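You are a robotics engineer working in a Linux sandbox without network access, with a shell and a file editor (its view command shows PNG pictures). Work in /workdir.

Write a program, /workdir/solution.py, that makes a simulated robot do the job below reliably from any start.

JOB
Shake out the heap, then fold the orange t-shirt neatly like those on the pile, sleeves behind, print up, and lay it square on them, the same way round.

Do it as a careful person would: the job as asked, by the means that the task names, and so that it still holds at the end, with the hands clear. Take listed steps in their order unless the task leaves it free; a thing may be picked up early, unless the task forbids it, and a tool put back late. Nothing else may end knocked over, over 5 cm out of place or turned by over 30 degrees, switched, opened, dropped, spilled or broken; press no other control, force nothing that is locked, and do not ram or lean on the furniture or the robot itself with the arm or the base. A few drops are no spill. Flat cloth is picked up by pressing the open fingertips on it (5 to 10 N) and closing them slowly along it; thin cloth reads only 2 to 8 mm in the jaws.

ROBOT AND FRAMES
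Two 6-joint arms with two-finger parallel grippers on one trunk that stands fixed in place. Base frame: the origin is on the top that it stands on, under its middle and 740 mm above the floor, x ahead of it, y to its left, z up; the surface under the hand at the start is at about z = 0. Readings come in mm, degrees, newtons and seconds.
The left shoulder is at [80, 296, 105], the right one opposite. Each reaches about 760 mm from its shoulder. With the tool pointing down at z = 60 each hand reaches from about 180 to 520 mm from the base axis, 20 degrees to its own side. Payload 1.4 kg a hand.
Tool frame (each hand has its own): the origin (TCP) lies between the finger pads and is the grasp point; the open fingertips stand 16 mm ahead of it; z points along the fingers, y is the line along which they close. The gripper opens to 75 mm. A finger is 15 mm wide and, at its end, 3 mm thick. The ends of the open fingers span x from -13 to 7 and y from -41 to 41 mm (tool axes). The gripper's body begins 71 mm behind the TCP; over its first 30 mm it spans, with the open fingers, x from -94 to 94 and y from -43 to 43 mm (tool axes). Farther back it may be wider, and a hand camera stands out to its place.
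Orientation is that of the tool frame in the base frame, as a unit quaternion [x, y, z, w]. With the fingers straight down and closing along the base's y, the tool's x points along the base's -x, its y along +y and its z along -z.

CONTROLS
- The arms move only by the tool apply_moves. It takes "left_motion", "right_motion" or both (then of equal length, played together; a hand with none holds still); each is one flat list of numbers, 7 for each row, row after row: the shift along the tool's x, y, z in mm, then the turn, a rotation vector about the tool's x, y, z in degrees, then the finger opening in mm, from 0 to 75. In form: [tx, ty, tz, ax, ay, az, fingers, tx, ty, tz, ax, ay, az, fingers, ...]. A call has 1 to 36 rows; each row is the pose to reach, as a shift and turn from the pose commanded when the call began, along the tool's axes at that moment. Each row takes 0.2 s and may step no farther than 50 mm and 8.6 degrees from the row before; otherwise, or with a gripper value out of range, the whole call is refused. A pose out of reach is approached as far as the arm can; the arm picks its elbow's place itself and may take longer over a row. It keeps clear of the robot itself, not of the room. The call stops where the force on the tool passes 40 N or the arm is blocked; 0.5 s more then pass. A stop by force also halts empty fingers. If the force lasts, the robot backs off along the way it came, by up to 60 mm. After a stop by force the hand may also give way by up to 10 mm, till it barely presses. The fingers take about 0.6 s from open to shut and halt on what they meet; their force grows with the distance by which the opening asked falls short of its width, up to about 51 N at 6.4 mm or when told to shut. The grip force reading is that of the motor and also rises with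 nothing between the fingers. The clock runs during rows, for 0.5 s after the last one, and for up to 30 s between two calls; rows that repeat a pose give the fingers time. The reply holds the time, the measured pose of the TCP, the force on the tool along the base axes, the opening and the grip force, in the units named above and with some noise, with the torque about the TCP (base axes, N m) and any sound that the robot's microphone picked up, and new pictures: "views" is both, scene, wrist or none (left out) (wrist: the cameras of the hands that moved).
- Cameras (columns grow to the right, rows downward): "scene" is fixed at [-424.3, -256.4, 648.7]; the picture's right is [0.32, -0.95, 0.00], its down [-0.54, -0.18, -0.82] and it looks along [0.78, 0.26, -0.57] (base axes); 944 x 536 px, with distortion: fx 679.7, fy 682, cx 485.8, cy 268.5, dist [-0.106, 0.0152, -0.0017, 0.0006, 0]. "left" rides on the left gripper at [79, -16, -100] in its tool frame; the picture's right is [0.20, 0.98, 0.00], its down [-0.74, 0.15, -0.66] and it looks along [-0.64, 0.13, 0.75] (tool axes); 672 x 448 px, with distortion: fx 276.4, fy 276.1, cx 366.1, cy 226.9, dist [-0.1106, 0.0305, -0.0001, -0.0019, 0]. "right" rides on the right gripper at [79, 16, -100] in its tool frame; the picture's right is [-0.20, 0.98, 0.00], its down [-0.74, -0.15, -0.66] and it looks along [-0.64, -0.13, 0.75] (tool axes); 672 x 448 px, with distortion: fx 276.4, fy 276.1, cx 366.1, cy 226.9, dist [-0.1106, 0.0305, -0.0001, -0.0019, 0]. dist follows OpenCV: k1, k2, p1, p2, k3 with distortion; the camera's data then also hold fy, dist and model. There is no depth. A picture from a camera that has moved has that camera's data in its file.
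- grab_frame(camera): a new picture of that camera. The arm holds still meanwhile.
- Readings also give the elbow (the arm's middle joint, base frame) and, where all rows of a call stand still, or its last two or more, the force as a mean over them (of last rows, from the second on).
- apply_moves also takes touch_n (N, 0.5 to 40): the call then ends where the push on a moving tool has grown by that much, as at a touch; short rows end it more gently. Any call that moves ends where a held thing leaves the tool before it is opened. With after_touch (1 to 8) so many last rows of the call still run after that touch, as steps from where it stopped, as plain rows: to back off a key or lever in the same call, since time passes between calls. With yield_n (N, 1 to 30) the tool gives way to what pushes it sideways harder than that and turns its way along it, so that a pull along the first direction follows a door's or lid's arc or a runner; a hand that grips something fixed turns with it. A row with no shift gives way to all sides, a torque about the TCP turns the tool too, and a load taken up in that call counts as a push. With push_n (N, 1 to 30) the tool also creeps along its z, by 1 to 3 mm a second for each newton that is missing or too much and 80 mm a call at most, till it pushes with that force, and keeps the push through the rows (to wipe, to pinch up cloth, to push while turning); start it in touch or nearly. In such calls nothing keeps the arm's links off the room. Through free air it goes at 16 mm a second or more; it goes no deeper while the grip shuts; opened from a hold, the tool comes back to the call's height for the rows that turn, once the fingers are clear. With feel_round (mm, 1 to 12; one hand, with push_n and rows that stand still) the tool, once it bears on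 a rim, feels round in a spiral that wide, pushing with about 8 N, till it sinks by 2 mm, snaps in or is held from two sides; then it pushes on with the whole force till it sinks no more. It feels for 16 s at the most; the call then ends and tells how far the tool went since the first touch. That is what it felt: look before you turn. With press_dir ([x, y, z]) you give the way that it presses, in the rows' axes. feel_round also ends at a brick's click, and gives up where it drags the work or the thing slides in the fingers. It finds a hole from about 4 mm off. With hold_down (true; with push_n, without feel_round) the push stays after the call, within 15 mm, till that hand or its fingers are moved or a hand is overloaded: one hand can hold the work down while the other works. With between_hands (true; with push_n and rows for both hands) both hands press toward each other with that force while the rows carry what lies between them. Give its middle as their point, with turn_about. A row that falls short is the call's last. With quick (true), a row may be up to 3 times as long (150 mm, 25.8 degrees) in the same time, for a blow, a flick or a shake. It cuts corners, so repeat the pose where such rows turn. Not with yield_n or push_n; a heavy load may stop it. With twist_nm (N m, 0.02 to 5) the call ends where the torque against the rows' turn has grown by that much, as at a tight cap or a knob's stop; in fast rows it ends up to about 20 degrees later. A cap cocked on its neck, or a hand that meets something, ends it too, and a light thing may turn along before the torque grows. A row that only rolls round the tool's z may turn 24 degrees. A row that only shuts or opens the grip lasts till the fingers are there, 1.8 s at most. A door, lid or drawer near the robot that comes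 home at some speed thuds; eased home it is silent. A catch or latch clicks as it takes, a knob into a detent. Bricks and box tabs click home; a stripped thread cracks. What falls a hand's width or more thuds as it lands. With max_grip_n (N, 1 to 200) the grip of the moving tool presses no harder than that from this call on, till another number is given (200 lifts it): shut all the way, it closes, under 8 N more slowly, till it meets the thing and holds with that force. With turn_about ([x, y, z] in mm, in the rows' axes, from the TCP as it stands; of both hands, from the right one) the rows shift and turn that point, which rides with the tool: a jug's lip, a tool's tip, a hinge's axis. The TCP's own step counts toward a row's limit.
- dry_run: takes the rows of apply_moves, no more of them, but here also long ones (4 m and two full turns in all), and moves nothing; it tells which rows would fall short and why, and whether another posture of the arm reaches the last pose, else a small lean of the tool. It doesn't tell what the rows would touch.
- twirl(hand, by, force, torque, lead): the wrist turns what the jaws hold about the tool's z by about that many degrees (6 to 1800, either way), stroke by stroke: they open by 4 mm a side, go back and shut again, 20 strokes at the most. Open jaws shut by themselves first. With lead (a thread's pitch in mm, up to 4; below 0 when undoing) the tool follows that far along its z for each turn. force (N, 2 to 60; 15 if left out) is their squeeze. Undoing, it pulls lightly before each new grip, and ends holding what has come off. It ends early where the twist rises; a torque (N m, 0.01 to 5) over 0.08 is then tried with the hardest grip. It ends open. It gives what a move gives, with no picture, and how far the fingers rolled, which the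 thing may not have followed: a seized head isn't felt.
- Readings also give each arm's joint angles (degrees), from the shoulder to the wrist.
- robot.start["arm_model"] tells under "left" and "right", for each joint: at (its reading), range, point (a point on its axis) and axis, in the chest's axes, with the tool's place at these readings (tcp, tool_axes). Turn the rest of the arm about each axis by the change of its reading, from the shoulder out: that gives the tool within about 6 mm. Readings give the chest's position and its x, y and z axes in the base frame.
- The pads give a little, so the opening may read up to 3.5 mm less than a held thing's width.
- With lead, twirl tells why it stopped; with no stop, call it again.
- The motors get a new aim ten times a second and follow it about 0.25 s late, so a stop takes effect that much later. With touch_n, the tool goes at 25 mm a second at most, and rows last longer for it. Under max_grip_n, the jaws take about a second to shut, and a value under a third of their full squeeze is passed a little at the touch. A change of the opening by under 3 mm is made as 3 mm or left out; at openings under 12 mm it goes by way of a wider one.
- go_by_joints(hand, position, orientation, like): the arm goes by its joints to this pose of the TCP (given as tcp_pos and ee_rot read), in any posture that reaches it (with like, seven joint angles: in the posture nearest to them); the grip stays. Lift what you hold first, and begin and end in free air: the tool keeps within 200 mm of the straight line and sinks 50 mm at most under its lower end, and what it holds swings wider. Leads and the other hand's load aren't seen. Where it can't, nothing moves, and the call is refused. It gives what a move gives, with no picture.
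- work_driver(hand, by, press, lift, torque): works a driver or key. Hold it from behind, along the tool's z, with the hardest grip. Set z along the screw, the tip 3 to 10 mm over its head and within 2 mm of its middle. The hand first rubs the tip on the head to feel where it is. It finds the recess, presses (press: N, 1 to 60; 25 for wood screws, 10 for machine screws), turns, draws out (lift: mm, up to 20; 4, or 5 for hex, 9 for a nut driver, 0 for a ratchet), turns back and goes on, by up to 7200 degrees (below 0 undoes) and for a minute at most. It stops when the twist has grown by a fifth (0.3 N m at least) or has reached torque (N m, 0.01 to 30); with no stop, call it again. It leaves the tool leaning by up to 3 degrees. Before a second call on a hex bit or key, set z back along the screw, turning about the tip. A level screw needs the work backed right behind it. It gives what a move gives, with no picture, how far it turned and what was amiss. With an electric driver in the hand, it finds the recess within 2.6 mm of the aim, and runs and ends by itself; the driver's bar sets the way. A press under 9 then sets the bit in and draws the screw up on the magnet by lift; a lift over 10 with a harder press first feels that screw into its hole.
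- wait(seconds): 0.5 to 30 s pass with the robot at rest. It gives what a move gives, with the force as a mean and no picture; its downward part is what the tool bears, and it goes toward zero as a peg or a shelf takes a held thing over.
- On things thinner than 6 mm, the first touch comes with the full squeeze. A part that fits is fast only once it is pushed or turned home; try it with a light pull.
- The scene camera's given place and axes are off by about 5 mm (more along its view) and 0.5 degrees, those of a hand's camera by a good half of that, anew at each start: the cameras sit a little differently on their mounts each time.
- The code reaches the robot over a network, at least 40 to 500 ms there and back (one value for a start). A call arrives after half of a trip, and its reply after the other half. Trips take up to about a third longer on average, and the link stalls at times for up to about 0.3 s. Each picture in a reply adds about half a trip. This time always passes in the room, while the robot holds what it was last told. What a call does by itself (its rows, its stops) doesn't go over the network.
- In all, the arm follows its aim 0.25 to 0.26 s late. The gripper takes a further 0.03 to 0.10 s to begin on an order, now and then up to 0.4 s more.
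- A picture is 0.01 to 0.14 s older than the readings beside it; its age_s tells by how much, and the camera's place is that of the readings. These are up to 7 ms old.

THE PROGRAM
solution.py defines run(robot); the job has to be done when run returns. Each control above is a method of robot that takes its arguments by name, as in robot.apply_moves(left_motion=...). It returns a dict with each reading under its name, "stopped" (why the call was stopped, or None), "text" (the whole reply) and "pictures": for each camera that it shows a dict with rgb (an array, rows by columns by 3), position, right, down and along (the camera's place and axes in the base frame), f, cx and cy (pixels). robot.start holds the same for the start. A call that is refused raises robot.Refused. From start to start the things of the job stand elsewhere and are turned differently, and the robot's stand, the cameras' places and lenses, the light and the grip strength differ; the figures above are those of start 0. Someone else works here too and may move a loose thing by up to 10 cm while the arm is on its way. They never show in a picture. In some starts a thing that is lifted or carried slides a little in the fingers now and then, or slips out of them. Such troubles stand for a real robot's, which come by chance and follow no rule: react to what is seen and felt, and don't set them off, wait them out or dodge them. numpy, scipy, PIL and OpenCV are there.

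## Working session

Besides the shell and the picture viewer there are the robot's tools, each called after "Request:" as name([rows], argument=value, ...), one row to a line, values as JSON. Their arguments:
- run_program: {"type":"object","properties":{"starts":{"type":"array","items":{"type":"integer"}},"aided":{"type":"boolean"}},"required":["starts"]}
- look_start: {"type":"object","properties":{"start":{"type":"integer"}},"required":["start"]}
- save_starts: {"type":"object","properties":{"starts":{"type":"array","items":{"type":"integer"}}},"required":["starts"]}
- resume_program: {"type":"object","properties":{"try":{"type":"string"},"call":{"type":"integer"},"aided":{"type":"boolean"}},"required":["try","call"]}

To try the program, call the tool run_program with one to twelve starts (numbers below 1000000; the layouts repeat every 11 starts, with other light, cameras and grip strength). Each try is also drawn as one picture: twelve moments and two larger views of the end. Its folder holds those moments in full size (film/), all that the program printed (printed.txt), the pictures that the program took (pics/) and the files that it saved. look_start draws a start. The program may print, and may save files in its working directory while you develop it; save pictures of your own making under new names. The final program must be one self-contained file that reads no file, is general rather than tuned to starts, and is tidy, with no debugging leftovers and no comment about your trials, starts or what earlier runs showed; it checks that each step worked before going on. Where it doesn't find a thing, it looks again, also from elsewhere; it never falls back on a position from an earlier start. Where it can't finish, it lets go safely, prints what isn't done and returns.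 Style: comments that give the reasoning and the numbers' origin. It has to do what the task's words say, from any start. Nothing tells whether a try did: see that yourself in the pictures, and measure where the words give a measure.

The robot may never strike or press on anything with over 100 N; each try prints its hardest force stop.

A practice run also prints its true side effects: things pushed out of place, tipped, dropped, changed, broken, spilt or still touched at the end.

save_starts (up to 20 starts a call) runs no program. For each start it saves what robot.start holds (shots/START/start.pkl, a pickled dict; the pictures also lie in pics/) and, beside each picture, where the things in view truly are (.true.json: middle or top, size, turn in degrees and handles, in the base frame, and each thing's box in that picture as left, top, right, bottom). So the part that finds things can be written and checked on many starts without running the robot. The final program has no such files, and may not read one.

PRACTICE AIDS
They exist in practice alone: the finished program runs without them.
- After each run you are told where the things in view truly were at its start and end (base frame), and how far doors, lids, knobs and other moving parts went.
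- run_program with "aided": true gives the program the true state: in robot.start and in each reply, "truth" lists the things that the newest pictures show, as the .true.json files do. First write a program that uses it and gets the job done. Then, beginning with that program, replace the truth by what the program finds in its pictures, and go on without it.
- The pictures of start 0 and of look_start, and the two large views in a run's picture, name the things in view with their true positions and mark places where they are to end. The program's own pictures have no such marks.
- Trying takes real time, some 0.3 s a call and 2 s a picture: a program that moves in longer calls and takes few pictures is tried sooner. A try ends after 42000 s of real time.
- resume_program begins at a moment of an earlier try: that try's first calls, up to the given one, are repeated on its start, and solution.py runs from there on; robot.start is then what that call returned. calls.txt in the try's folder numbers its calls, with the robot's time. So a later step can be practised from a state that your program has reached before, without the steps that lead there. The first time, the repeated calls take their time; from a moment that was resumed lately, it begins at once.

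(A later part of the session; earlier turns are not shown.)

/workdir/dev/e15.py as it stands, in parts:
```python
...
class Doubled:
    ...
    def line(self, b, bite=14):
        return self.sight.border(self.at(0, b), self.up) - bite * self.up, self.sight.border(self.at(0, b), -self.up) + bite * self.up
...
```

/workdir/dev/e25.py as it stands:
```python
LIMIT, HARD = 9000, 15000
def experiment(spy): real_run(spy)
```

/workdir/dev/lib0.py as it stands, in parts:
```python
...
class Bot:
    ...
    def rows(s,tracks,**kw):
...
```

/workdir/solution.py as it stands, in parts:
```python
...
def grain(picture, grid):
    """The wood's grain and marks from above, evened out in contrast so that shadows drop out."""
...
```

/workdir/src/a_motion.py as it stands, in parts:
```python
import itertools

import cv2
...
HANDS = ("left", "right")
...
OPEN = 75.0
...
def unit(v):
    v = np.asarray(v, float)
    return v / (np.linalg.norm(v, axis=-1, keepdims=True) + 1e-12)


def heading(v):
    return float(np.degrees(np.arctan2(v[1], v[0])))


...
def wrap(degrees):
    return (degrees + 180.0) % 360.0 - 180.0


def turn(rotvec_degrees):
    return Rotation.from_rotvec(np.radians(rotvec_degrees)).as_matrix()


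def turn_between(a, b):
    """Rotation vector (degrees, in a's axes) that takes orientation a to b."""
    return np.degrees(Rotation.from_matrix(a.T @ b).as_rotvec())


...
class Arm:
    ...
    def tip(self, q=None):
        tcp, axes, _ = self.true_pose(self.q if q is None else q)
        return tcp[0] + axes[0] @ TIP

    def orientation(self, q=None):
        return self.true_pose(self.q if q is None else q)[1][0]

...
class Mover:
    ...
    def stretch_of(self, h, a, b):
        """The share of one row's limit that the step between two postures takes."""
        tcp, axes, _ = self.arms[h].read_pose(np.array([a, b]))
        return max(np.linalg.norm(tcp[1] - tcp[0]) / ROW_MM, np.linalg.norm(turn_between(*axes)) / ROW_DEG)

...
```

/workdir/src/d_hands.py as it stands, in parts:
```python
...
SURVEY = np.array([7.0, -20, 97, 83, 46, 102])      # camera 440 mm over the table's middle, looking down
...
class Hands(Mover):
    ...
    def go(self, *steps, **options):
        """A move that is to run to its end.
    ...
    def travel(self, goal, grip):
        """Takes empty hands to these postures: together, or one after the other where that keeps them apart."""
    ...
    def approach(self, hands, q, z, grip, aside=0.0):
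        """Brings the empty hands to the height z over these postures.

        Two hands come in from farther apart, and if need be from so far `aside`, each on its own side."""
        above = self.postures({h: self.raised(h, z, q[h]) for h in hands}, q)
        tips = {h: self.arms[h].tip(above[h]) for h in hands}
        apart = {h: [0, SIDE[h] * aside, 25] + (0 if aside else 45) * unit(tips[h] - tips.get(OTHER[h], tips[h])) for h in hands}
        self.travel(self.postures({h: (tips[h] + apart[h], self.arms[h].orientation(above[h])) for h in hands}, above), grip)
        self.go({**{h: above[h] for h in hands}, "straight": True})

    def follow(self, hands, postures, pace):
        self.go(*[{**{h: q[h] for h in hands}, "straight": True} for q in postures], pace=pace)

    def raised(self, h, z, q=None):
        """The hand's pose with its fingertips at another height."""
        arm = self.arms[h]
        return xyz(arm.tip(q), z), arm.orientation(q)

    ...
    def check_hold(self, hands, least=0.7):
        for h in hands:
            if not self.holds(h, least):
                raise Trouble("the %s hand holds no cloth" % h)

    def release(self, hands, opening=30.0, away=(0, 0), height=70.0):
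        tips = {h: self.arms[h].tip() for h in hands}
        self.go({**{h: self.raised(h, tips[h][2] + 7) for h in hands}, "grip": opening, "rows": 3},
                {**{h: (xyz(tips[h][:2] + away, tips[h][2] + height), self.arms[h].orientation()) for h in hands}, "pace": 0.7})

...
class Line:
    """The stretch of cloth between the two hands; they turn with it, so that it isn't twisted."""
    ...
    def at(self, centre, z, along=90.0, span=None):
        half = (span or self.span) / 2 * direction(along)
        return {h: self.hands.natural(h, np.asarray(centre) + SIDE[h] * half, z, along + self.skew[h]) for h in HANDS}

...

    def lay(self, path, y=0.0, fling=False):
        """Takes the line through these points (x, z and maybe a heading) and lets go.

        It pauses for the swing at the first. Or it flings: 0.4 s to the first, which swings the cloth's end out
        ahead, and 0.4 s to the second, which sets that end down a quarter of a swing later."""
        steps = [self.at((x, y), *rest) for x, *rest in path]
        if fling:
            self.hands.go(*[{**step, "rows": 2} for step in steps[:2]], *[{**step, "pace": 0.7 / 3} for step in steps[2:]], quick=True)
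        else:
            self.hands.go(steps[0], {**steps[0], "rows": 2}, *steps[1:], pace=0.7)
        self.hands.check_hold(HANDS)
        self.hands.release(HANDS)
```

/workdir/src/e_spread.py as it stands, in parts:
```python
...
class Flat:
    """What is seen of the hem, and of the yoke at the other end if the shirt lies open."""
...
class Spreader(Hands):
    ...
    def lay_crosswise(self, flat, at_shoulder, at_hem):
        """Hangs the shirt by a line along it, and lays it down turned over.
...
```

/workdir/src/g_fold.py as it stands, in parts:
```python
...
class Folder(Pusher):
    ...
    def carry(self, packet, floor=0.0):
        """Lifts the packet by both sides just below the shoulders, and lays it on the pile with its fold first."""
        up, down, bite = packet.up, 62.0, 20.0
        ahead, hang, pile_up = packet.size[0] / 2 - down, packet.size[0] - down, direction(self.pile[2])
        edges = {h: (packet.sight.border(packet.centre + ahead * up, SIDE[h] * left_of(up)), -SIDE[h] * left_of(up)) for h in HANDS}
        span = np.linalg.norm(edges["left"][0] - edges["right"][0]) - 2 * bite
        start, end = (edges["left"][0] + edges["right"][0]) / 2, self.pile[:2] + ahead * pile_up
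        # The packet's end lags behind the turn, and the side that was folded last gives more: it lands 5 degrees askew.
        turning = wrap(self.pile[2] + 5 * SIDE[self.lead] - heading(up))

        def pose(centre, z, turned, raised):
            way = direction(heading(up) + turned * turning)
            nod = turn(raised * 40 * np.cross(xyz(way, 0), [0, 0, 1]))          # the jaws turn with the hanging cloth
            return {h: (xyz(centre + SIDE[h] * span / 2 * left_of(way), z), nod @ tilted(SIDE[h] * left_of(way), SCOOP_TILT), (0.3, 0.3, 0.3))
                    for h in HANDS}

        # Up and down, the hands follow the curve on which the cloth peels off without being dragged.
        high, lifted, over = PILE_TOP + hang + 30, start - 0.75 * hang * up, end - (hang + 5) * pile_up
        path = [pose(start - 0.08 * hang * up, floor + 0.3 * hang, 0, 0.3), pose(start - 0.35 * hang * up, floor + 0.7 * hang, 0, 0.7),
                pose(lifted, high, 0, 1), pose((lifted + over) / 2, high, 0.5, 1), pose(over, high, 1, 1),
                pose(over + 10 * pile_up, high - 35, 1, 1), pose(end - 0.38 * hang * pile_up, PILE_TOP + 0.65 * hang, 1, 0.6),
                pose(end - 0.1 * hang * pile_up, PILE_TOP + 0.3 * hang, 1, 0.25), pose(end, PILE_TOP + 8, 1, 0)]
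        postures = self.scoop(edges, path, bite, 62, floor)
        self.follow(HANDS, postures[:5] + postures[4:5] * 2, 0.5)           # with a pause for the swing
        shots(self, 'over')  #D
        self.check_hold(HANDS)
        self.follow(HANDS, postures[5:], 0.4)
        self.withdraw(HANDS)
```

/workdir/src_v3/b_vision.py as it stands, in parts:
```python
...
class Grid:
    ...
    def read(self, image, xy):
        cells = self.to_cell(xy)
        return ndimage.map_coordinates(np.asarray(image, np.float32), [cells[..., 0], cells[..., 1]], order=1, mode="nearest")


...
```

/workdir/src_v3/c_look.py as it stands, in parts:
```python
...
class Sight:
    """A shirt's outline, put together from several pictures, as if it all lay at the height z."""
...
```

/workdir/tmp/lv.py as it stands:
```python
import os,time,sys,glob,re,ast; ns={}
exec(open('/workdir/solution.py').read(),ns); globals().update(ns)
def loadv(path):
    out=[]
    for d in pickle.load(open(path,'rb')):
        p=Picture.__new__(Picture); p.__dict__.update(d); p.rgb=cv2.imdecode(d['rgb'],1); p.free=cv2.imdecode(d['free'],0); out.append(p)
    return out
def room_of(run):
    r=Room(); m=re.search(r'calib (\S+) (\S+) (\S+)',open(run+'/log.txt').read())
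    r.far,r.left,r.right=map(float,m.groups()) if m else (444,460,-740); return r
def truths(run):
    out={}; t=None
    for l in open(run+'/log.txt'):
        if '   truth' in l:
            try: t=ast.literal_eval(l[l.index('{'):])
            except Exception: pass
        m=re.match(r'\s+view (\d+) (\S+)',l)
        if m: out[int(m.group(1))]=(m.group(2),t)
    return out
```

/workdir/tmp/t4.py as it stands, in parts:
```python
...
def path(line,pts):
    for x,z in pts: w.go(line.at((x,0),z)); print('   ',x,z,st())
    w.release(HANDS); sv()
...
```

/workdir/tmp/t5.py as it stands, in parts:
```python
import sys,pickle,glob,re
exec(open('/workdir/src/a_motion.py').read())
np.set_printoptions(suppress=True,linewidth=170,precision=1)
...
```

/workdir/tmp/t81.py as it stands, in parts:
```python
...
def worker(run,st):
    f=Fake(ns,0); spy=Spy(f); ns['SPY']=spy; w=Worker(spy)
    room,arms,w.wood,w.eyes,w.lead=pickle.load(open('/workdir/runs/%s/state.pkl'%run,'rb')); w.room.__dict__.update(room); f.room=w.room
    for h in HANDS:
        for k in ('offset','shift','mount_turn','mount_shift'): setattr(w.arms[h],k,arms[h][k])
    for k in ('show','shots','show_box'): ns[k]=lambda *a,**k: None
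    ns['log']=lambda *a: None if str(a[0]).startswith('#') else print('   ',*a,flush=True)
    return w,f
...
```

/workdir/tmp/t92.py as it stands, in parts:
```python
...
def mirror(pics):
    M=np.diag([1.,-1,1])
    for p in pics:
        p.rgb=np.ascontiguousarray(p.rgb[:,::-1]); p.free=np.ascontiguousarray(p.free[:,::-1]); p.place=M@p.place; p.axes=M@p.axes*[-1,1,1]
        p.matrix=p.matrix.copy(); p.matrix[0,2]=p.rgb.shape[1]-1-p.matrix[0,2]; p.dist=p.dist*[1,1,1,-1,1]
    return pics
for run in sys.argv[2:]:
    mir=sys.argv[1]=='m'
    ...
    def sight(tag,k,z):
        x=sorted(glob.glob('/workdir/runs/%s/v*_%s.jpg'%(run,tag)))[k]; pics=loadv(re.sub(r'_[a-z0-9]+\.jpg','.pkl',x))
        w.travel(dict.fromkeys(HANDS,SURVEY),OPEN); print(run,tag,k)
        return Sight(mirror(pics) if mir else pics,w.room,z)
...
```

```bash
cd /workdir/tmp; cat > t94.py <<'EOF'
from t81 import *
exec(open('t92.py').read().split('for run in')[0])
mir=sys.argv[1]=='m'
for run in sys.argv[2:]:
    run=os.path.basename(run)
    for x in sorted(glob.glob('/workdir/runs/%s/v*_side*.jpg'%run)):
        w,f=worker(run,0)
        if mir: w.lead='left'; w.room.left,w.room.right=-w.room.right,-w.room.left
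        ns['log']=lambda *a: None
        pics=loadv(re.sub(r'_[a-z0-9]+\.jpg','.pkl',x))
        w.travel(dict.fromkeys(HANDS,SURVEY),OPEN); w.holds=lambda *a: True
        s=Sight(mirror(pics) if mir else pics,w.room,3); orig=w.play
        def play(rows,options):
            if options.get('quick') and len(rows)>8 and w.arms['left'].tip(rows[-1]['left'][0])[2]<40:
                T=np.array([[w.arms[h].tip(r[h][0]) for h in HANDS] for r in rows]); z=T[:,0,2]; d=140+A[0]
                k1=np.abs(z-d-72).argmin(); k2=np.abs(z-d-2).argmin()
                yaw=lambda k,h: heading(w.arms[h].orientation(w.arms[h].q if k<0 else rows[k][h][0])[:,1])
                print(run[-2:],x[-15:-4],len(rows),'legs',k1+1,k2-k1,T[k1,:,0].round(),T[k2,:,0].round(),'yaw',[[round(wrap(yaw(k,h)-yaw(-1,h))) for k in (k1,k2,len(rows)-1)] for h in HANDS],'q',[rows[k2][h][0][3:].round() for h in HANDS])
            return orig(rows,options)
        w.play=play
        A=(128,128) if '128' in x else (92,88)
        try: w.lay_crosswise(Flat(s),*A)
        except Exception as e: print(run,x[-15:],repr(e))
EOF
R=$(ls -d ../runs/035_start* | grep -v 67); (python3 t94.py n $R > a.txt 2>&1 & python3 t94.py m $R > b.txt 2>&1; wait); grep -v crowd a.txt | cut -c1-220; echo;  grep -v crowd b.txt | cut -c1-220
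```

```text
60 /v07_side96 17 legs 2 2 [175. 119.] [137. 160.] yaw [[-19, -60, 10], [-10, 4, 8]] q [array([86., 64., 51.]), array([ 86.,  97., -40.])]
61 v07_side128 21 legs 2 2 [175. 119.] [139. 161.] yaw [[-31, -91, 12], [-4, 10, 17]] q [array([86., 59., 27.]), array([ 84.,  89., -32.])]
61 /v08_side96 15 legs 2 2 [175. 119.] [136. 160.] yaw [[-6, 14, -5], [-7, 6, 13]] q [array([ 86.,  45., -43.]), array([ 86.,  99., -28.])]
62 v11_side128 16 legs 2 2 [175. 119.] [139. 161.] yaw [[-6, -46, 6], [-2, 10, 18]] q [array([86., 60., 26.]), array([ 86.,  91., -29.])]
63 v12_side128 16 legs 2 2 [175. 119.] [138. 160.] yaw [[-5, -54, 2], [-16, 4, 10]] q [array([86., 59., 28.]), array([ 86.,  90., -49.])]
63 /v13_side95 17 legs 2 2 [175. 119.] [137. 160.] yaw [[1, 24, 74], [-4, 9, 14]] q [array([ 86.,  44., -45.]), array([ 85.,  88., -35.])]
64 v06_side128 21 legs 3 2 [175. 119.] [138. 160.] yaw [[-20, -84, 11], [0, 10, 18]] q [array([86., 60., 33.]), array([ 86.,  97., -25.])]
64 /v07_side95 17 legs 2 2 [175. 119.] [136. 160.] yaw [[-3, 16, -15], [-4, 8, 15]] q [array([ 86.,  43., -50.]), array([ 85.,  95., -29.])]
65 /v17_side96 17 legs 2 2 [175. 119.] [137. 160.] yaw [[-18, -63, 10], [-7, 7, 14]] q [array([86., 63., 42.]), array([ 86.,  90., -43.])]
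65 v19_side128 20 legs 2 3 [176. 119.] [139. 160.] yaw [[19, 47, -11], [2, 12, 12]] q [array([ 86.,  49., -27.]), array([ 86.,  89., -28.])]
66 v07_side128 23 legs 3 2 [176. 119.] [139. 161.] yaw [[-57, -98, 8], [-3, 8, 16]] q [array([86., 61., 25.]), array([ 86.,  83., -42.])]
66 /v08_side96 15 legs 2 2 [175. 119.] [137. 160.] yaw [[-5, 20, -7], [-6, 8, 15]] q [array([ 86.,  48., -37.]), array([ 86.,  95., -33.])]
68 v05_side128 21 legs 2 2 [176. 120.] [139. 160.] yaw [[-37, -91, 11], [-5, 10, 18]] q [array([86., 59., 29.]), array([ 86.,  94., -24.])]
68 /v06_side95 15 legs 2 2 [175. 119.] [136. 160.] yaw [[-3, 19, 3], [-4, 8, 15]] q [array([ 86.,  44., -43.]), array([ 86.,  93., -25.])]
69 v10_side128 20 legs 4 4 [176. 121.] [139. 160.] yaw [[8, 37, 0], [115, 18, 5]] q [array([ 86.,  50., -21.]), array([ 86., 104., 116.])]
69 /v11_side96 15 legs 2 2 [175. 119.] [137. 160.] yaw [[-1, 24, 3], [-5, 8, 16]] q [array([ 86.,  46., -39.]), array([ 86.,  88., -39.])]
69 /v23_side96 18 legs 2 2 [175. 119.] [137. 160.] yaw [[-22, -67, 3], [-6, 7, 15]] q [array([86., 63., 40.]), array([ 86.,  90., -38.])]
70 v07_side128 22 legs 2 2 [175. 119.] [138. 161.] yaw [[-34, -90, 13], [-3, 10, 17]] q [array([86., 60., 27.]), array([ 82.,  68., -50.])]
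70 v08_side128 23 legs 2 2 [175. 119.] [138. 161.] yaw [[-34, -90, 20], [-3, 13, 18]] q [array([86., 60., 27.]), array([ 86.,  60., -58.])]
70 v09_side128 21 legs 2 2 [176. 119.] [138. 161.] yaw [[-34, -90, 18], [-5, 12, 16]] q [array([86., 60., 27.]), array([ 86.,  62., -59.])]
70 /v10_side96 15 legs 2 2 [175. 119.] [136. 160.] yaw [[-2, 20, -8], [-4, 9, 15]] q [array([ 86.,  45., -48.]), array([ 86.,  94., -29.])]
70 v12_side128 17 legs 2 3 [175. 119.] [138. 160.] yaw [[6, 35, -4], [1, 11, 13]] q [array([ 86.,  48., -30.]), array([ 86.,  95., -22.])]
71 /v07_side96 18 legs 2 2 [175. 119.] [137. 160.] yaw [[-20, -63, 12], [-6, 7, 13]] q [array([86., 63., 49.]), array([ 86.,  96., -31.])]

60 /v07_side96 18 legs 2 2 [119. 175.] [160. 137.] yaw [[12, -4, -7], [21, 67, -8]] q [array([ 86.,  90., -46.]), array([86., 64., 43.])]
61 v07_side128 22 legs 2 2 [119. 176.] [160. 140.] yaw [[3, -9, -19], [55, 101, -2]] q [array([ 86.,  90., -36.]), array([86., 61., 24.])]
61 /v08_side96 15 legs 2 2 [119. 175.] [160. 137.] yaw [[8, -6, -13], [7, -17, 8]] q [array([ 86.,  93., -39.]), array([ 86.,  49., -32.])]
62 v11_side128 16 legs 2 2 [119. 175.] [160. 139.] yaw [[2, -10, -17], [6, 42, -6]] q [array([ 86.,  93., -29.]), array([86., 60., 30.])]
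63 v12_side128 17 legs 2 2 [119. 175.] [160. 139.] yaw [[13, -4, -9], [6, 56, -1]] q [array([ 86.,  92., -47.]), array([86., 60., 28.])]
63 /v13_side95 15 legs 2 2 [119. 175.] [160. 137.] yaw [[4, -9, -14], [0, -25, 10]] q [array([ 86.,  92., -32.]), array([ 86.,  45., -43.])]
64 v06_side128 21 legs 2 2 [119. 176.] [160. 139.] yaw [[2, -9, -16], [51, 89, 8]] q [array([ 86.,  84., -36.]), array([86., 61., 22.])]
64 /v07_side95 15 legs 2 2 [119. 175.] [160. 137.] yaw [[6, -8, -15], [6, -18, 4]] q [array([ 86.,  90., -37.]), array([ 86.,  47., -42.])]
65 /v17_side96 17 legs 2 2 [119. 175.] [160. 136.] yaw [[6, -8, -14], [21, 55, -15]] q [array([ 86.,  94., -35.]), array([86., 61., 45.])]
65 v19_side128 20 legs 2 3 [119. 175.] [161. 138.] yaw [[-2, -12, -11], [-13, -43, 11]] q [array([ 86.,  92., -23.]), array([ 86.,  45., -34.])]
66 v07_side128 20 legs 2 2 [119. 175.] [160. 138.] yaw [[2, 4, -15], [24, 85, -4]] q [array([ 86., 148.,  15.]), array([86., 59., 32.])]
66 /v08_side96 16 legs 2 2 [119. 175.] [161. 136.] yaw [[4, -8, -15], [4, -16, 8]] q [array([ 86.,  98., -25.]), array([ 86.,  43., -49.])]
68 v05_side128 24 legs 2 2 [119. 176.] [160. 140.] yaw [[1, -9, -18], [66, 101, -13]] q [array([ 86.,  95., -27.]), array([86., 61., 22.])]
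68 /v06_side95 15 legs 2 2 [119. 175.] [160. 137.] yaw [[5, -8, -15], [3, -24, -1]] q [array([ 86.,  96., -28.]), array([ 86.,  48., -35.])]
69 v10_side128 21 legs 5 4 [122. 175.] [161. 138.] yaw [[-123, -33, -5], [-3, -34, 1]] q [array([86., 82., 87.]), array([ 86.,  47., -28.])]
69 /v11_side96 15 legs 2 2 [119. 175.] [160. 136.] yaw [[5, -9, -15], [1, -21, -1]] q [array([ 86.,  89., -35.]), array([ 86.,  43., -46.])]
69 /v23_side96 17 legs 2 2 [119. 175.] [160. 136.] yaw [[4, -8, -15], [20, 59, -12]] q [array([ 86.,  91., -35.]), array([86., 62., 45.])]
70 v07_side128 20 legs 2 2 [119. 176.] [160. 139.] yaw [[3, -9, -17], [45, 94, -3]] q [array([ 86.,  89., -38.]), array([86., 62., 28.])]
70 v08_side128 20 legs 2 2 [119. 176.] [160. 139.] yaw [[4, -9, -17], [45, 94, -3]] q [array([ 86.,  89., -38.]), array([86., 62., 28.])]
70 v09_side128 20 legs 2 2 [119. 176.] [160. 139.] yaw [[6, -8, -16], [45, 94, -3]] q [array([ 86.,  85., -45.]), array([86., 62., 28.])]
70 /v10_side96 15 legs 2 2 [119. 175.] [160. 136.] yaw [[5, -8, -15], [3, -21, -3]] q [array([ 86.,  92., -34.]), array([ 86.,  47., -42.])]
70 v12_side128 17 legs 2 3 [119. 176.] [160. 139.] yaw [[-1, -11, -13], [-12, -40, 2]] q [array([ 86.,  90., -30.]), array([ 86.,  51., -24.])]
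71 /v07_side96 19 legs 2 2 [119. 175.] [160. 137.] yaw [[8, -6, -13], [21, 67, -15]] q [array([ 86.,  92., -35.]), array([86., 64., 43.])]
```

```bash
cd /workdir; python3 - <<'EOF'
def sub(f,a,b):
    s=open('src/'+f).read(); assert s.count(a)==1,(f,a,s.count(a)); open('src/'+f,'w').write(s.replace(a,b))
s=open('src/d_hands.py').read()
a=s.index('    def lay(self, path')
s=s[:a]+'''    def lay(self, path, y=0.0, fling=False):
        """Takes the line through these points (x, z and maybe a heading) and lets go.

        It pauses for the swing at the first. Or it flings: 0.4 s to the first, which swings the cloth's end out
        ahead, and 0.4 s to the second, which sets that end down a quarter of a swing later."""
        hands, steps = self.hands, [self.at((x, y), *rest) for x, *rest in path]
        if fling:
            self.wind_up(steps[:2])
            hands.go(*[{**step, "rows": 2} for step in steps[:2]], *[{**step, "pace": 0.7 / 3} for step in steps[2:]], quick=True)
        else:
            hands.go(steps[0], {**steps[0], "rows": 2}, *steps[1:], pace=0.7)
        hands.check_hold(HANDS)
        hands.release(HANDS)
'''
open('/workdir/tmp/d_try.py','w').write(s)
EOF
cd tmp; cat > t95.py <<'EOF'
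from t81 import *
exec(open('t92.py').read().split('for run in')[0])
def lay(self, path, y=0.0, fling=False):
    hands, steps = self.hands, [self.at((x, y), *rest) for x, *rest in path]
    now = {h: hands.arms[h].q for h in HANDS}
    def halfway(a, b): return a @ turn(turn_between(a, b) * SH)
    postures = [hands.postures(steps[1], hands.postures(steps[0], now))]
    for aims in (steps[0], {h: hands.raised(h, hands.arms[h].tip()[2]) for h in HANDS}):
        later = postures[0]
        def toward(h):
            axes = hands.arms[h].orientation(later[h]); t = turn_between(axes, aims[h][1])
            return axes @ turn(t * min(1, LIM / np.linalg.norm(t)))
        postures.insert(0, hands.postures({h: (aims[h][0], toward(h)) for h in HANDS}, later))
    PRE[:]=[round(np.linalg.norm(turn_between(hands.arms[h].orientation(),hands.arms[h].orientation(postures[0][h])))) for h in HANDS]
    hands.follow(HANDS, postures[:1], 1.0)
    hands.go(*[{**q, "straight": True, "rows": 2} for q in postures[1:]], *[{**step, "pace": 0.7 / 3} for step in steps[2:]], quick=True)
LIM=float(os.environ.get('LIM',30)); PRE=[]
Line.lay=lay
exec(open('t94.py').read().split("[0])\n",1)[1].replace("'q',","'pre',PRE,'q',"))
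EOF
R=$(ls -d ../runs/035_start* | grep -v 67); (python3 t95.py n $R > a.txt 2>&1 & python3 t95.py m $R > b.txt 2>&1; wait); grep -v crowd a.txt | cut -c1-220; echo;  grep -v crowd b.txt | cut -c1-220
```

```text
60 /v07_side96 17 legs 2 2 [175. 119.] [137. 160.] yaw [[-20, -60, 10], [-7, 8, 12]] pre [0, 8] q [array([86., 64., 51.]), array([ 86.,  97., -40.])]
61 v07_side128 21 legs 2 2 [175. 119.] [139. 161.] yaw [[-45, -84, 19], [-1, 13, 21]] pre [6, 12] q [array([86., 59., 27.]), array([ 84.,  89., -32.])]
61 /v08_side96 15 legs 2 2 [175. 119.] [136. 160.] yaw [[0, 13, -5], [-4, 9, 15]] pre [3, 7] q [array([ 86.,  45., -43.]), array([ 86.,  99., -28.])]
62 v11_side128 16 legs 2 2 [175. 119.] [139. 161.] yaw [[-8, -46, 6], [1, 12, 20]] pre [9, 10] q [array([86., 60., 26.]), array([ 86.,  91., -29.])]
63 v12_side128 16 legs 2 2 [175. 119.] [138. 160.] yaw [[-16, -54, 2], [-8, 13, 19]] pre [0, 14] q [array([86., 59., 28.]), array([ 86.,  90., -49.])]
63 /v13_side95 17 legs 2 2 [175. 119.] [137. 160.] yaw [[7, 21, 71], [-2, 11, 16]] pre [6, 6] q [array([ 86.,  44., -45.]), array([ 85.,  88., -35.])]
64 v06_side128 20 legs 2 2 [175. 119.] [138. 160.] yaw [[-43, -84, 12], [2, 13, 21]] pre [0, 17] q [array([86., 60., 33.]), array([ 86.,  97., -25.])]
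64 /v07_side95 17 legs 2 2 [175. 119.] [136. 160.] yaw [[2, 15, -16], [-3, 10, 16]] pre [4, 7] q [array([ 86.,  43., -50.]), array([ 85.,  95., -29.])]
65 /v17_side96 17 legs 2 2 [175. 119.] [137. 160.] yaw [[-24, -63, 10], [-4, 10, 16]] pre [0, 6] q [array([86., 63., 42.]), array([ 86.,  90., -43.])]
65 v19_side128 19 legs 2 2 [175. 119.] [139. 160.] yaw [[14, 29, -28], [2, 12, 12]] pre [20, 9] q [array([ 86.,  49., -27.]), array([ 86.,  89., -28.])]
66 v07_side128 23 legs 3 2 [175. 119.] [139. 161.] yaw [[-53, -88, 19], [-1, 13, 21]] pre [25, 15] q [array([86., 61., 25.]), array([ 86.,  83., -42.])]
66 /v08_side96 15 legs 2 2 [175. 119.] [137. 160.] yaw [[3, 18, -9], [-3, 10, 17]] pre [5, 6] q [array([ 86.,  48., -37.]), array([ 86.,  95., -33.])]
68 v05_side128 21 legs 2 2 [175. 120.] [139. 160.] yaw [[-44, -84, 18], [-1, 13, 22]] pre [6, 14] q [array([86., 59., 29.]), array([ 86.,  94., -24.])]
68 /v06_side95 15 legs 2 2 [175. 119.] [136. 160.] yaw [[3, 18, 1], [-2, 10, 17]] pre [6, 7] q [array([ 86.,  44., -43.]), array([ 86.,  93., -25.])]
69 v10_side128 18 legs 2 4 [175. 121.] [139. 160.] yaw [[11, 27, -10], [33, -64, -78]] pre [14, 56] q [array([ 86.,  50., -21.]), array([ 86., 104., 116.])]
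69 /v11_side96 15 legs 2 2 [175. 119.] [137. 160.] yaw [[7, 22, 1], [-2, 11, 19]] pre [5, 11] q [array([ 86.,  46., -39.]), array([ 86.,  88., -39.])]
69 /v23_side96 18 legs 2 2 [175. 119.] [137. 160.] yaw [[-29, -67, 3], [-2, 11, 19]] pre [0, 12] q [array([86., 63., 40.]), array([ 86.,  90., -38.])]
70 v07_side128 22 legs 2 2 [175. 119.] [138. 161.] yaw [[-45, -83, 20], [1, 14, 21]] pre [5, 16] q [array([86., 60., 27.]), array([ 82.,  68., -50.])]
70 v08_side128 23 legs 2 2 [175. 119.] [138. 161.] yaw [[-45, -83, 27], [0, 16, 20]] pre [5, 10] q [array([86., 60., 27.]), array([ 86.,  60., -58.])]
70 v09_side128 21 legs 2 2 [175. 119.] [138. 161.] yaw [[-45, -83, 25], [0, 17, 21]] pre [5, 18] q [array([86., 60., 27.]), array([ 86.,  62., -59.])]
70 /v10_side96 15 legs 2 2 [175. 119.] [136. 160.] yaw [[4, 19, -9], [-2, 10, 17]] pre [4, 6] q [array([ 86.,  45., -48.]), array([ 86.,  94., -29.])]
70 v12_side128 16 legs 2 2 [175. 119.] [138. 160.] yaw [[11, 26, -13], [2, 12, 14]] pre [13, 9] q [array([ 86.,  48., -30.]), array([ 86.,  95., -22.])]
71 /v07_side96 18 legs 2 2 [175. 119.] [137. 160.] yaw [[-22, -63, 12], [-4, 10, 16]] pre [0, 7] q [array([86., 63., 49.]), array([ 86.,  96., -31.])]

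60 /v07_side96 18 legs 2 2 [119. 175.] [160. 137.] yaw [[8, -8, -11], [29, 67, -8]] pre [7, 0] q [array([ 86.,  90., -46.]), array([86., 64., 43.])]
61 v07_side128 22 legs 2 2 [119. 175.] [160. 140.] yaw [[1, -12, -21], [45, 81, -21]] pre [10, 14] q [array([ 86.,  90., -36.]), array([86., 61., 24.])]
61 /v08_side96 15 legs 2 2 [119. 175.] [160. 137.] yaw [[5, -9, -16], [-2, -17, 9]] pre [7, 3] q [array([ 86.,  93., -39.]), array([ 86.,  49., -32.])]
62 v11_side128 16 legs 2 2 [119. 175.] [160. 139.] yaw [[-1, -13, -20], [6, 42, -6]] pre [15, 8] q [array([ 86.,  93., -29.]), array([86., 60., 30.])]
63 v12_side128 17 legs 2 2 [119. 175.] [160. 139.] yaw [[6, -10, -15], [17, 55, -2]] pre [11, 8] q [array([ 86.,  92., -47.]), array([86., 60., 28.])]
63 /v13_side95 15 legs 2 2 [119. 175.] [160. 137.] yaw [[2, -10, -16], [-7, -22, 12]] pre [6, 6] q [array([ 86.,  92., -32.]), array([ 86.,  45., -43.])]
64 v06_side128 21 legs 2 2 [119. 175.] [160. 139.] yaw [[0, -12, -19], [44, 76, -6]] pre [13, 10] q [array([ 86.,  84., -36.]), array([86., 61., 22.])]
64 /v07_side95 15 legs 2 2 [119. 175.] [160. 137.] yaw [[4, -10, -17], [-2, -17, 5]] pre [6, 3] q [array([ 86.,  90., -37.]), array([ 86.,  47., -42.])]
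65 /v17_side96 17 legs 2 2 [119. 175.] [160. 136.] yaw [[4, -10, -16], [21, 55, -15]] pre [6, 0] q [array([ 86.,  94., -35.]), array([86., 61., 45.])]
65 v19_side128 19 legs 2 2 [119. 175.] [161. 138.] yaw [[-2, -12, -11], [-14, -28, 27]] pre [8, 18] q [array([ 86.,  92., -23.]), array([ 86.,  45., -34.])]
66 v07_side128 20 legs 2 2 [119. 175.] [160. 138.] yaw [[0, 2, -17], [42, 85, -4]] pre [11, 0] q [array([ 86., 148.,  15.]), array([86., 59., 32.])]
66 /v08_side96 16 legs 2 2 [119. 175.] [161. 136.] yaw [[3, -10, -17], [-1, -15, 9]] pre [6, 5] q [array([ 86.,  98., -25.]), array([ 86.,  43., -49.])]
68 v05_side128 24 legs 2 2 [119. 175.] [160. 140.] yaw [[0, -11, -20], [44, 73, -41]] pre [10, 24] q [array([ 86.,  95., -27.]), array([86., 61., 22.])]
68 /v06_side95 15 legs 2 2 [119. 175.] [160. 137.] yaw [[3, -10, -17], [-6, -22, 0]] pre [6, 3] q [array([ 86.,  96., -28.]), array([ 86.,  48., -35.])]
69 v10_side128 18 legs 2 4 [122. 175.] [161. 138.] yaw [[-30, 60, 87], [-9, -24, 12]] pre [64, 16] q [array([86., 82., 87.]), array([ 86.,  47., -28.])]
69 /v11_side96 15 legs 2 2 [119. 175.] [160. 136.] yaw [[3, -11, -17], [-5, -19, 0]] pre [6, 4] q [array([ 86.,  89., -35.]), array([ 86.,  43., -46.])]
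69 /v23_side96 17 legs 2 2 [119. 175.] [160. 136.] yaw [[3, -10, -17], [19, 59, -12]] pre [6, 0] q [array([ 86.,  91., -35.]), array([86., 62., 45.])]
70 v07_side128 20 legs 2 2 [119. 175.] [160. 139.] yaw [[0, -13, -21], [45, 82, -14]] pre [15, 9] q [array([ 86.,  89., -38.]), array([86., 62., 28.])]
70 v08_side128 20 legs 2 2 [119. 175.] [160. 139.] yaw [[0, -13, -21], [45, 82, -14]] pre [15, 9] q [array([ 86.,  89., -38.]), array([86., 62., 28.])]
70 v09_side128 20 legs 2 2 [119. 175.] [160. 139.] yaw [[1, -13, -21], [45, 86, -11]] pre [18, 6] q [array([ 86.,  85., -45.]), array([86., 62., 28.])]
70 /v10_side96 15 legs 2 2 [119. 175.] [160. 136.] yaw [[3, -10, -17], [-5, -19, -2]] pre [6, 4] q [array([ 86.,  92., -34.]), array([ 86.,  47., -42.])]
70 v12_side128 16 legs 2 2 [119. 175.] [160. 139.] yaw [[-2, -12, -14], [-12, -27, 14]] pre [9, 15] q [array([ 86.,  90., -30.]), array([ 86.,  51., -24.])]
71 /v07_side96 19 legs 2 2 [119. 175.] [160. 137.] yaw [[5, -9, -16], [29, 67, -15]] pre [7, 0] q [array([ 86.,  92., -35.]), array([86., 64., 43.])]
```

```bash
cd /workdir; grep -n "def lay" -A16 src/d_hands.py; grep -n "fling" src/*.py; ls runs | tail -3
```

```text
381:    def lay(self, path, y=0.0, fling=False):
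382-        """Takes the line through these points (x, z and maybe a heading) and lets go.
383-
384-        It pauses for the swing at the first. Or it flings: 0.4 s to the first, which swings the cloth's end out
385-        ahead, and 0.4 s to the second, which sets that end down a quarter of a swing later."""
386-        steps = [self.at((x, y), *rest) for x, *rest in path]
387-        if fling:
388-            self.hands.go(*[{**step, "rows": 2} for step in steps[:2]], *[{**step, "pace": 0.7 / 3} for step in steps[2:]], quick=True)
389-        else:
390-            self.hands.go(steps[0], {**steps[0], "rows": 2}, *steps[1:], pace=0.7)
391-        self.hands.check_hold(HANDS)
392-        self.hands.release(HANDS)
src/d_hands.py:381:    def lay(self, path, y=0.0, fling=False):
src/d_hands.py:384:        It pauses for the swing at the first. Or it flings: 0.4 s to the first, which swings the cloth's end out
src/d_hands.py:387:        if fling:
src/e_spread.py:155:        line.lay([(147, depth + 72, 90 + 9 * side), (148, depth + 2, 90 - 4 * side), (self.room.far - 67, 10)], -8 * side, fling=True)
035_start69
035_start70
035_start71
```

```bash
cd /workdir; python3 - <<'EOF'
def sub(f,a,b):
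    s=open('src/'+f).read(); assert s.count(a)==1,(f,a,s.count(a)); open('src/'+f,'w').write(s.replace(a,b))
s=open('src/d_hands.py').read()
a=s.index('    def lay(self, path')
s=s[:a]+'''    def lay(self, path):
        """Takes the line through these points (x, z), with a pause for the swing at the first, and lets go."""
        first, *rest = (self.at((x, 0), z) for x, z in path)
        self.hands.go(first, {**first, "rows": 2}, *rest, pace=0.7)
        self.let_go()

    def fling(self, out, down, end):
        """Lays the line by way of these poses, and lets go.

        0.4 s to the first swings the cloth's end out ahead; 0.4 s to the second sets it down a quarter of a swing later."""
        hands = self.hands
        postures = [hands.postures(down, hands.postures(out, {h: hands.arms[h].q for h in HANDS}))]
        # Two quick rows turn a hand by 50 degrees at most; so that the timing holds, what exceeds 30 is turned beforehand.
        for aims in (out, {h: (hands.arms[h].tip(), hands.arms[h].orientation()) for h in HANDS}):
            eased = {}
            for h, (tip, axes) in aims.items():
                later = hands.arms[h].orientation(postures[0][h])
                back = turn_between(later, axes)
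                eased[h] = (tip, later @ turn(unit(back) * min(30.0, np.linalg.norm(back))))
            postures.insert(0, hands.postures(eased, postures[0]))
        if max(hands.stretch_of(h, hands.arms[h].q, postures[0][h]) for h in HANDS) > 1:
            hands.follow(HANDS, postures[:1], 1.0)
        hands.go(*[{**q, "straight": True, "rows": 2} for q in postures[1:]], {**end, "pace": 0.7 / 3}, quick=True)
        self.let_go()

    def let_go(self):
        self.hands.check_hold(HANDS)
        self.hands.release(HANDS)
'''
open('src/d_hands.py','w').write(s)
sub('e_spread.py','''        line.lay([(147, depth + 72, 90 + 9 * side), (148, depth + 2, 90 - 4 * side), (self.room.far - 67, 10)], -8 * side, fling=True)
''','''        line.fling(line.at((147, -8 * side), depth + 72, 90 + 9 * side), line.at((148, -8 * side), depth + 2, 90 - 4 * side),
                   line.at((self.room.far - 67, -8 * side), 10))
''')
EOF
dev/mk.sh dev/e25.py; cd tmp; R=$(ls -d ../runs/035_start6[0469] ../runs/035_start71); (python3 t94.py n $R > a.txt 2>&1 & python3 t94.py m $R > b.txt 2>&1; wait); grep -v crowd a.txt | cut -c1-200; echo;  grep -v crowd b.txt | cut -c1-200; grep -n "side96\|side95" ../runs/035_start64/log.txt; grep -n -B8 "view 7 side95" ../runs/035_start64/log.txt | cut -c1-150; sed -n 50,110p ../runs/035_start65/calls.txt | head -0
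```

```text
1975 solution.py
60 /v07_side96 17 legs 2 2 [175. 119.] [137. 160.] yaw [[-20, -60, 10], [-11, 4, 8]] q [array([86., 64., 51.]), array([ 86.,  97., -40.])]
64 v06_side128 20 legs 2 2 [175. 119.] [138. 160.] yaw [[-43, -84, 12], [2, 13, 21]] q [array([86., 60., 33.]), array([ 86.,  97., -25.])]
64 /v07_side95 17 legs 2 2 [175. 119.] [136. 160.] yaw [[2, 16, -15], [-4, 8, 15]] q [array([ 86.,  43., -50.]), array([ 85.,  95., -29.])]
66 v07_side128 23 legs 3 2 [175. 119.] [139. 161.] yaw [[-53, -88, 19], [-1, 13, 21]] q [array([86., 61., 25.]), array([ 86.,  83., -42.])]
66 /v08_side96 15 legs 2 2 [175. 119.] [137. 160.] yaw [[5, 20, -7], [-5, 8, 15]] q [array([ 86.,  48., -37.]), array([ 86.,  95., -33.])]
69 v10_side128 18 legs 2 4 [175. 121.] [139. 160.] yaw [[11, 27, -10], [33, -64, -78]] q [array([ 86.,  50., -21.]), array([ 86., 104., 116.])]
69 /v11_side96 15 legs 2 2 [175. 119.] [137. 160.] yaw [[7, 22, 1], [-2, 11, 19]] q [array([ 86.,  46., -39.]), array([ 86.,  88., -39.])]
69 /v23_side96 18 legs 2 2 [175. 119.] [137. 160.] yaw [[-29, -67, 3], [-2, 11, 19]] q [array([86., 63., 40.]), array([ 86.,  90., -38.])]
71 /v07_side96 18 legs 2 2 [175. 119.] [137. 160.] yaw [[-22, -63, 12], [-6, 7, 13]] q [array([86., 63., 49.]), array([ 86.,  96., -31.])]

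60 /v07_side96 18 legs 2 2 [119. 175.] [160. 137.] yaw [[12, -4, -7], [29, 67, -8]] q [array([ 86.,  90., -46.]), array([86., 64., 43.])]
64 v06_side128 21 legs 2 2 [119. 175.] [160. 139.] yaw [[0, -12, -19], [44, 76, -6]] q [array([ 86.,  84., -36.]), array([86., 61., 22.])]
64 /v07_side95 15 legs 2 2 [119. 175.] [160. 137.] yaw [[6, -8, -15], [-3, -18, 4]] q [array([ 86.,  90., -37.]), array([ 86.,  47., -42.])]
66 v07_side128 20 legs 2 2 [119. 175.] [160. 138.] yaw [[0, 2, -17], [42, 85, -4]] q [array([ 86., 148.,  15.]), array([86., 59., 32.])]
66 /v08_side96 16 legs 2 2 [119. 175.] [161. 136.] yaw [[5, -8, -15], [-2, -16, 8]] q [array([ 86.,  98., -25.]), array([ 86.,  43., -49.])]
69 v10_side128 18 legs 2 4 [122. 175.] [161. 138.] yaw [[-30, 60, 87], [-9, -24, 12]] q [array([86., 82., 87.]), array([ 86.,  47., -28.])]
69 /v11_side96 15 legs 2 2 [119. 175.] [160. 136.] yaw [[5, -9, -15], [-7, -21, -1]] q [array([ 86.,  89., -35.]), array([ 86.,  43., -46.])]
69 /v23_side96 17 legs 2 2 [119. 175.] [160. 136.] yaw [[5, -8, -15], [19, 59, -12]] q [array([ 86.,  91., -35.]), array([86., 62., 45.])]
71 /v07_side96 19 legs 2 2 [119. 175.] [160. 137.] yaw [[8, -6, -13], [29, 67, -15]] q [array([ 86.,  92., -35.]), array([86., 64., 43.])]
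117:  view 7 side95 call 87 area 100016 unseen 0
109-#82 apply 25 rows t=197.5 wall=2703  | l [261. 132. 316.] F[ 0. -1. -0.] o74.9 g0 | r [ 264. -133.  316.] F[0. 0. 1.] o73.3 g0
110-#83 wait 0 rows t=198.7 wall=2707 
111-#84   truth {'top_z': 23.0, 'own_corners': [[370.0, 188.0, 7.0], [127.0, 164.0, 4.0], [142.0, -102.0, 1.0], [298.0, -100.0, 11.0]], 'lies_open': 0
112-#85   truth {'top_z': 23.0, 'own_corners': [[370.0, 188.0, 7.0], [127.0, 164.0, 4.0], [142.0, -102.0, 1.0], [298.0, -100.0, 11.0]], 'lies_open': 0
113-#86 go_by 0 rows t=200.2 wall=2713 
114-#87 go_by 0 rows t=201.1 wall=2714 
115-  flat: yoke -1.8 print 3704 up True length 385
116-  after crosswise hem 1.9 area 100016 ends 437
117:  view 7 side95 call 87 area 100016 unseen 0
```

```bash
cd /workdir; python3 - <<'EOF'
def sub(f,a,b):
    s=open('src/'+f).read(); assert s.count(a)==1,(f,a,s.count(a)); open('src/'+f,'w').write(s.replace(a,b))
sub('g_fold.py',"        # The packet's end lags behind the turn, and the side that was folded last gives more: it lands 5 degrees askew.\n","        # The hanging packet lags behind the hands' turn, and lands 5 degrees short of their heading.\n")
sub('a_motion.py','import itertools\n','''"""Shakes out the orange t-shirt, folds it like those on the pile, and lays it on them.

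The hands first calibrate themselves on the table's grain. The shirt is then hung by one corner after
another till it lies flat, print up. Hung by a line along it and laid down turned over, it has one side
folded in; the other side follows, and then the top half. The pile is slid to where both hands can lay
the packet on it, and back. Each step is checked in pictures from above, and done again if it failed.

Lengths are in millimetres and angles in degrees, in the base frame unless said otherwise.
"""

import itertools
''')
EOF
dev/mk.sh final; awk 'length>130{print FILENAME": "FNR": "length": "$0}' solution.py | cut -c1-210; python3 - <<'EOF'
import ast,re,collections
src=open('/workdir/solution.py').read(); t=ast.parse(src)
used=collections.Counter([n.id for n in ast.walk(t) if isinstance(n,ast.Name) and isinstance(n.ctx,ast.Load)]+[n.attr for n in ast.walk(t) if isinstance(n,ast.Attribute) and isinstance(n.ctx,ast.Load)])
for n in ast.walk(t):
    if isinstance(n,(ast.FunctionDef,ast.ClassDef)) and not used[n.name] and n.name not in('__init__','run'): print('unused def',n.name)
    if isinstance(n,ast.Attribute) and isinstance(n.ctx,ast.Store) and not used[n.attr]: print('unused attr',n.attr,n.lineno)
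    if isinstance(n,ast.FunctionDef):
        st={m.id for m in ast.walk(n) if isinstance(m,ast.Name) and isinstance(m.ctx,ast.Store)}|{a.arg for a in n.args.args}
        ld={m.id for m in ast.walk(n) if isinstance(m,ast.Name) and isinstance(m.ctx,ast.Load)}
        if st-ld-{'_','self'}: print(n.name,st-ld-{'_','self'})
import builtins
defined={n.id for n in ast.walk(t) if isinstance(n,ast.Name) and isinstance(n.ctx,ast.Store)}|{n.name for n in ast.walk(t) if isinstance(n,(ast.FunctionDef,ast.ClassDef,ast.ExceptHandler))}|{a.arg for a in ast.walk(t) if isinstance(a,ast.arg)}|set(dir(builtins))
print('undefined',{n.id for n in ast.walk(t) if isinstance(n,ast.Name)}-defined)
for n in t.body:
    if isinstance(n,ast.Assign):
        for m in ast.walk(n.targets[0]):
            if isinstance(m,ast.Name) and not used[m.id]: print('unused const',m.id)
EOF
```

```text
1865 solution.py
solution.py: 438: 133:     colours = np.vstack([p.sample(chroma(p.logs()), points)[(p.sample(p.free, points) > 0) & (p.sample(p.rgb[..., 0], points) < 250)]
solution.py: 536: 133:                     slope[np.arange(count), :, which[:, s], k] = sign * (on_table(errors + nudge, which[:, s], rays[:, s]) - hits[s])
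solution.py: 832: 133:                 worst += sum(self.arms[h].crowding(path[h], self.arms[h].true_pose(path[h])[2], read[h], read[OTHER[h]]).max(1).sum()
solution.py: 849: 131:             return np.hstack([300 * (axes @ ray - unit(target - place)), (place - target - xyz(offset, height)) * [0.3, 0.3, 0.5]])
solution.py: 919: 141:                                         {**parked, h: np.array([-SIDE[h] * yaw, 5, 115, 50, 90, np.clip(SIDE[h] * roll, -110, 110)])})[0][h],
solution.py: 1009: 152:         cost, postures = self.plan([{h: (*pose(h, tilted(-inward, SCOOP_TILT), depth, floor, gap), (1.0, 0.5, 0.6)) for h, (_, inward) in edges.items()}
solution.py: 1164: 131:                 if off < limit and (top - hem) @ up > 270 and (area <= 500 or np.linalg.norm(top - PRINT_DOWN * up - emblem) < 45):
solution.py: 1299: 132:         hem_like = 235 < gap < 310 and notch < 17 and abs(corners[0][0] - corners[1][0]) < 95 and tip[0] - np.mean(ends, 0)[0] > 100
solution.py: 1360: 137:                     merit = SIDE[tail] * sight.outline[:, 1] if last == "trail" else np.linalg.norm(sight.outline - sight.centre, axis=1)
solution.py: 1406: 135:     (20, 400), (60, 400), (100, 400), (100, 350), (116, 300), (100, 250), (100, 200), (60, 200), (20, 200), (40, 40), (55, 0))], float)
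solution.py: 1657: 137:         anchors = {far: strip.at(44, 15), near: strip.sight.border(strip.at(80, width - 55), slant) - (21.5 + 4.5 * self.misses) * slant}
solution.py: 1660: 132:         ends = {h: strip.at(strip.length + 66 - (strip.top - spot) @ up, strip.across(spot) + aside) for h, spot in anchors.items()}
solution.py: 1679: 142:         self.press({**{h: self.raised(h, 18, q[h]) for h in HANDS}, "pace": 0.6}, {**{h: self.raised(h, -2, q[h]) for h in HANDS}, "rows": 2})
solution.py: 1682: 137:         self.shut(HANDS, lambda share, more: {h: (xyz(anchors[h] + (1 - share) * opening / 2 * outs[h], level[h] - 7 - 2 * share - more),
solution.py: 1684: 131:         if not all(self.holds(h, 2.2 if self.misses < 2 else 0.7) for h in HANDS):         # with its flap, it reads 2.6 mm or more
solution.py: 1711: 132:         edges = {h: (packet.sight.border(packet.centre + ahead * up, SIDE[h] * left_of(up)), -SIDE[h] * left_of(up)) for h in HANDS}
solution.py: 1720: 142:             return {h: (xyz(centre + SIDE[h] * span / 2 * left_of(way), z), nod @ tilted(SIDE[h] * left_of(way), SCOOP_TILT), (0.3, 0.3, 0.3))
solution.py: 1725: 135:         path = [pose(start - 0.08 * hang * up, floor + 0.3 * hang, 0, 0.3), pose(start - 0.35 * hang * up, floor + 0.7 * hang, 0, 0.7),
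floor {'spot'}
undefined {'itertools', 'np', 'Rotation', 'ndimage', 'cv2'}
```

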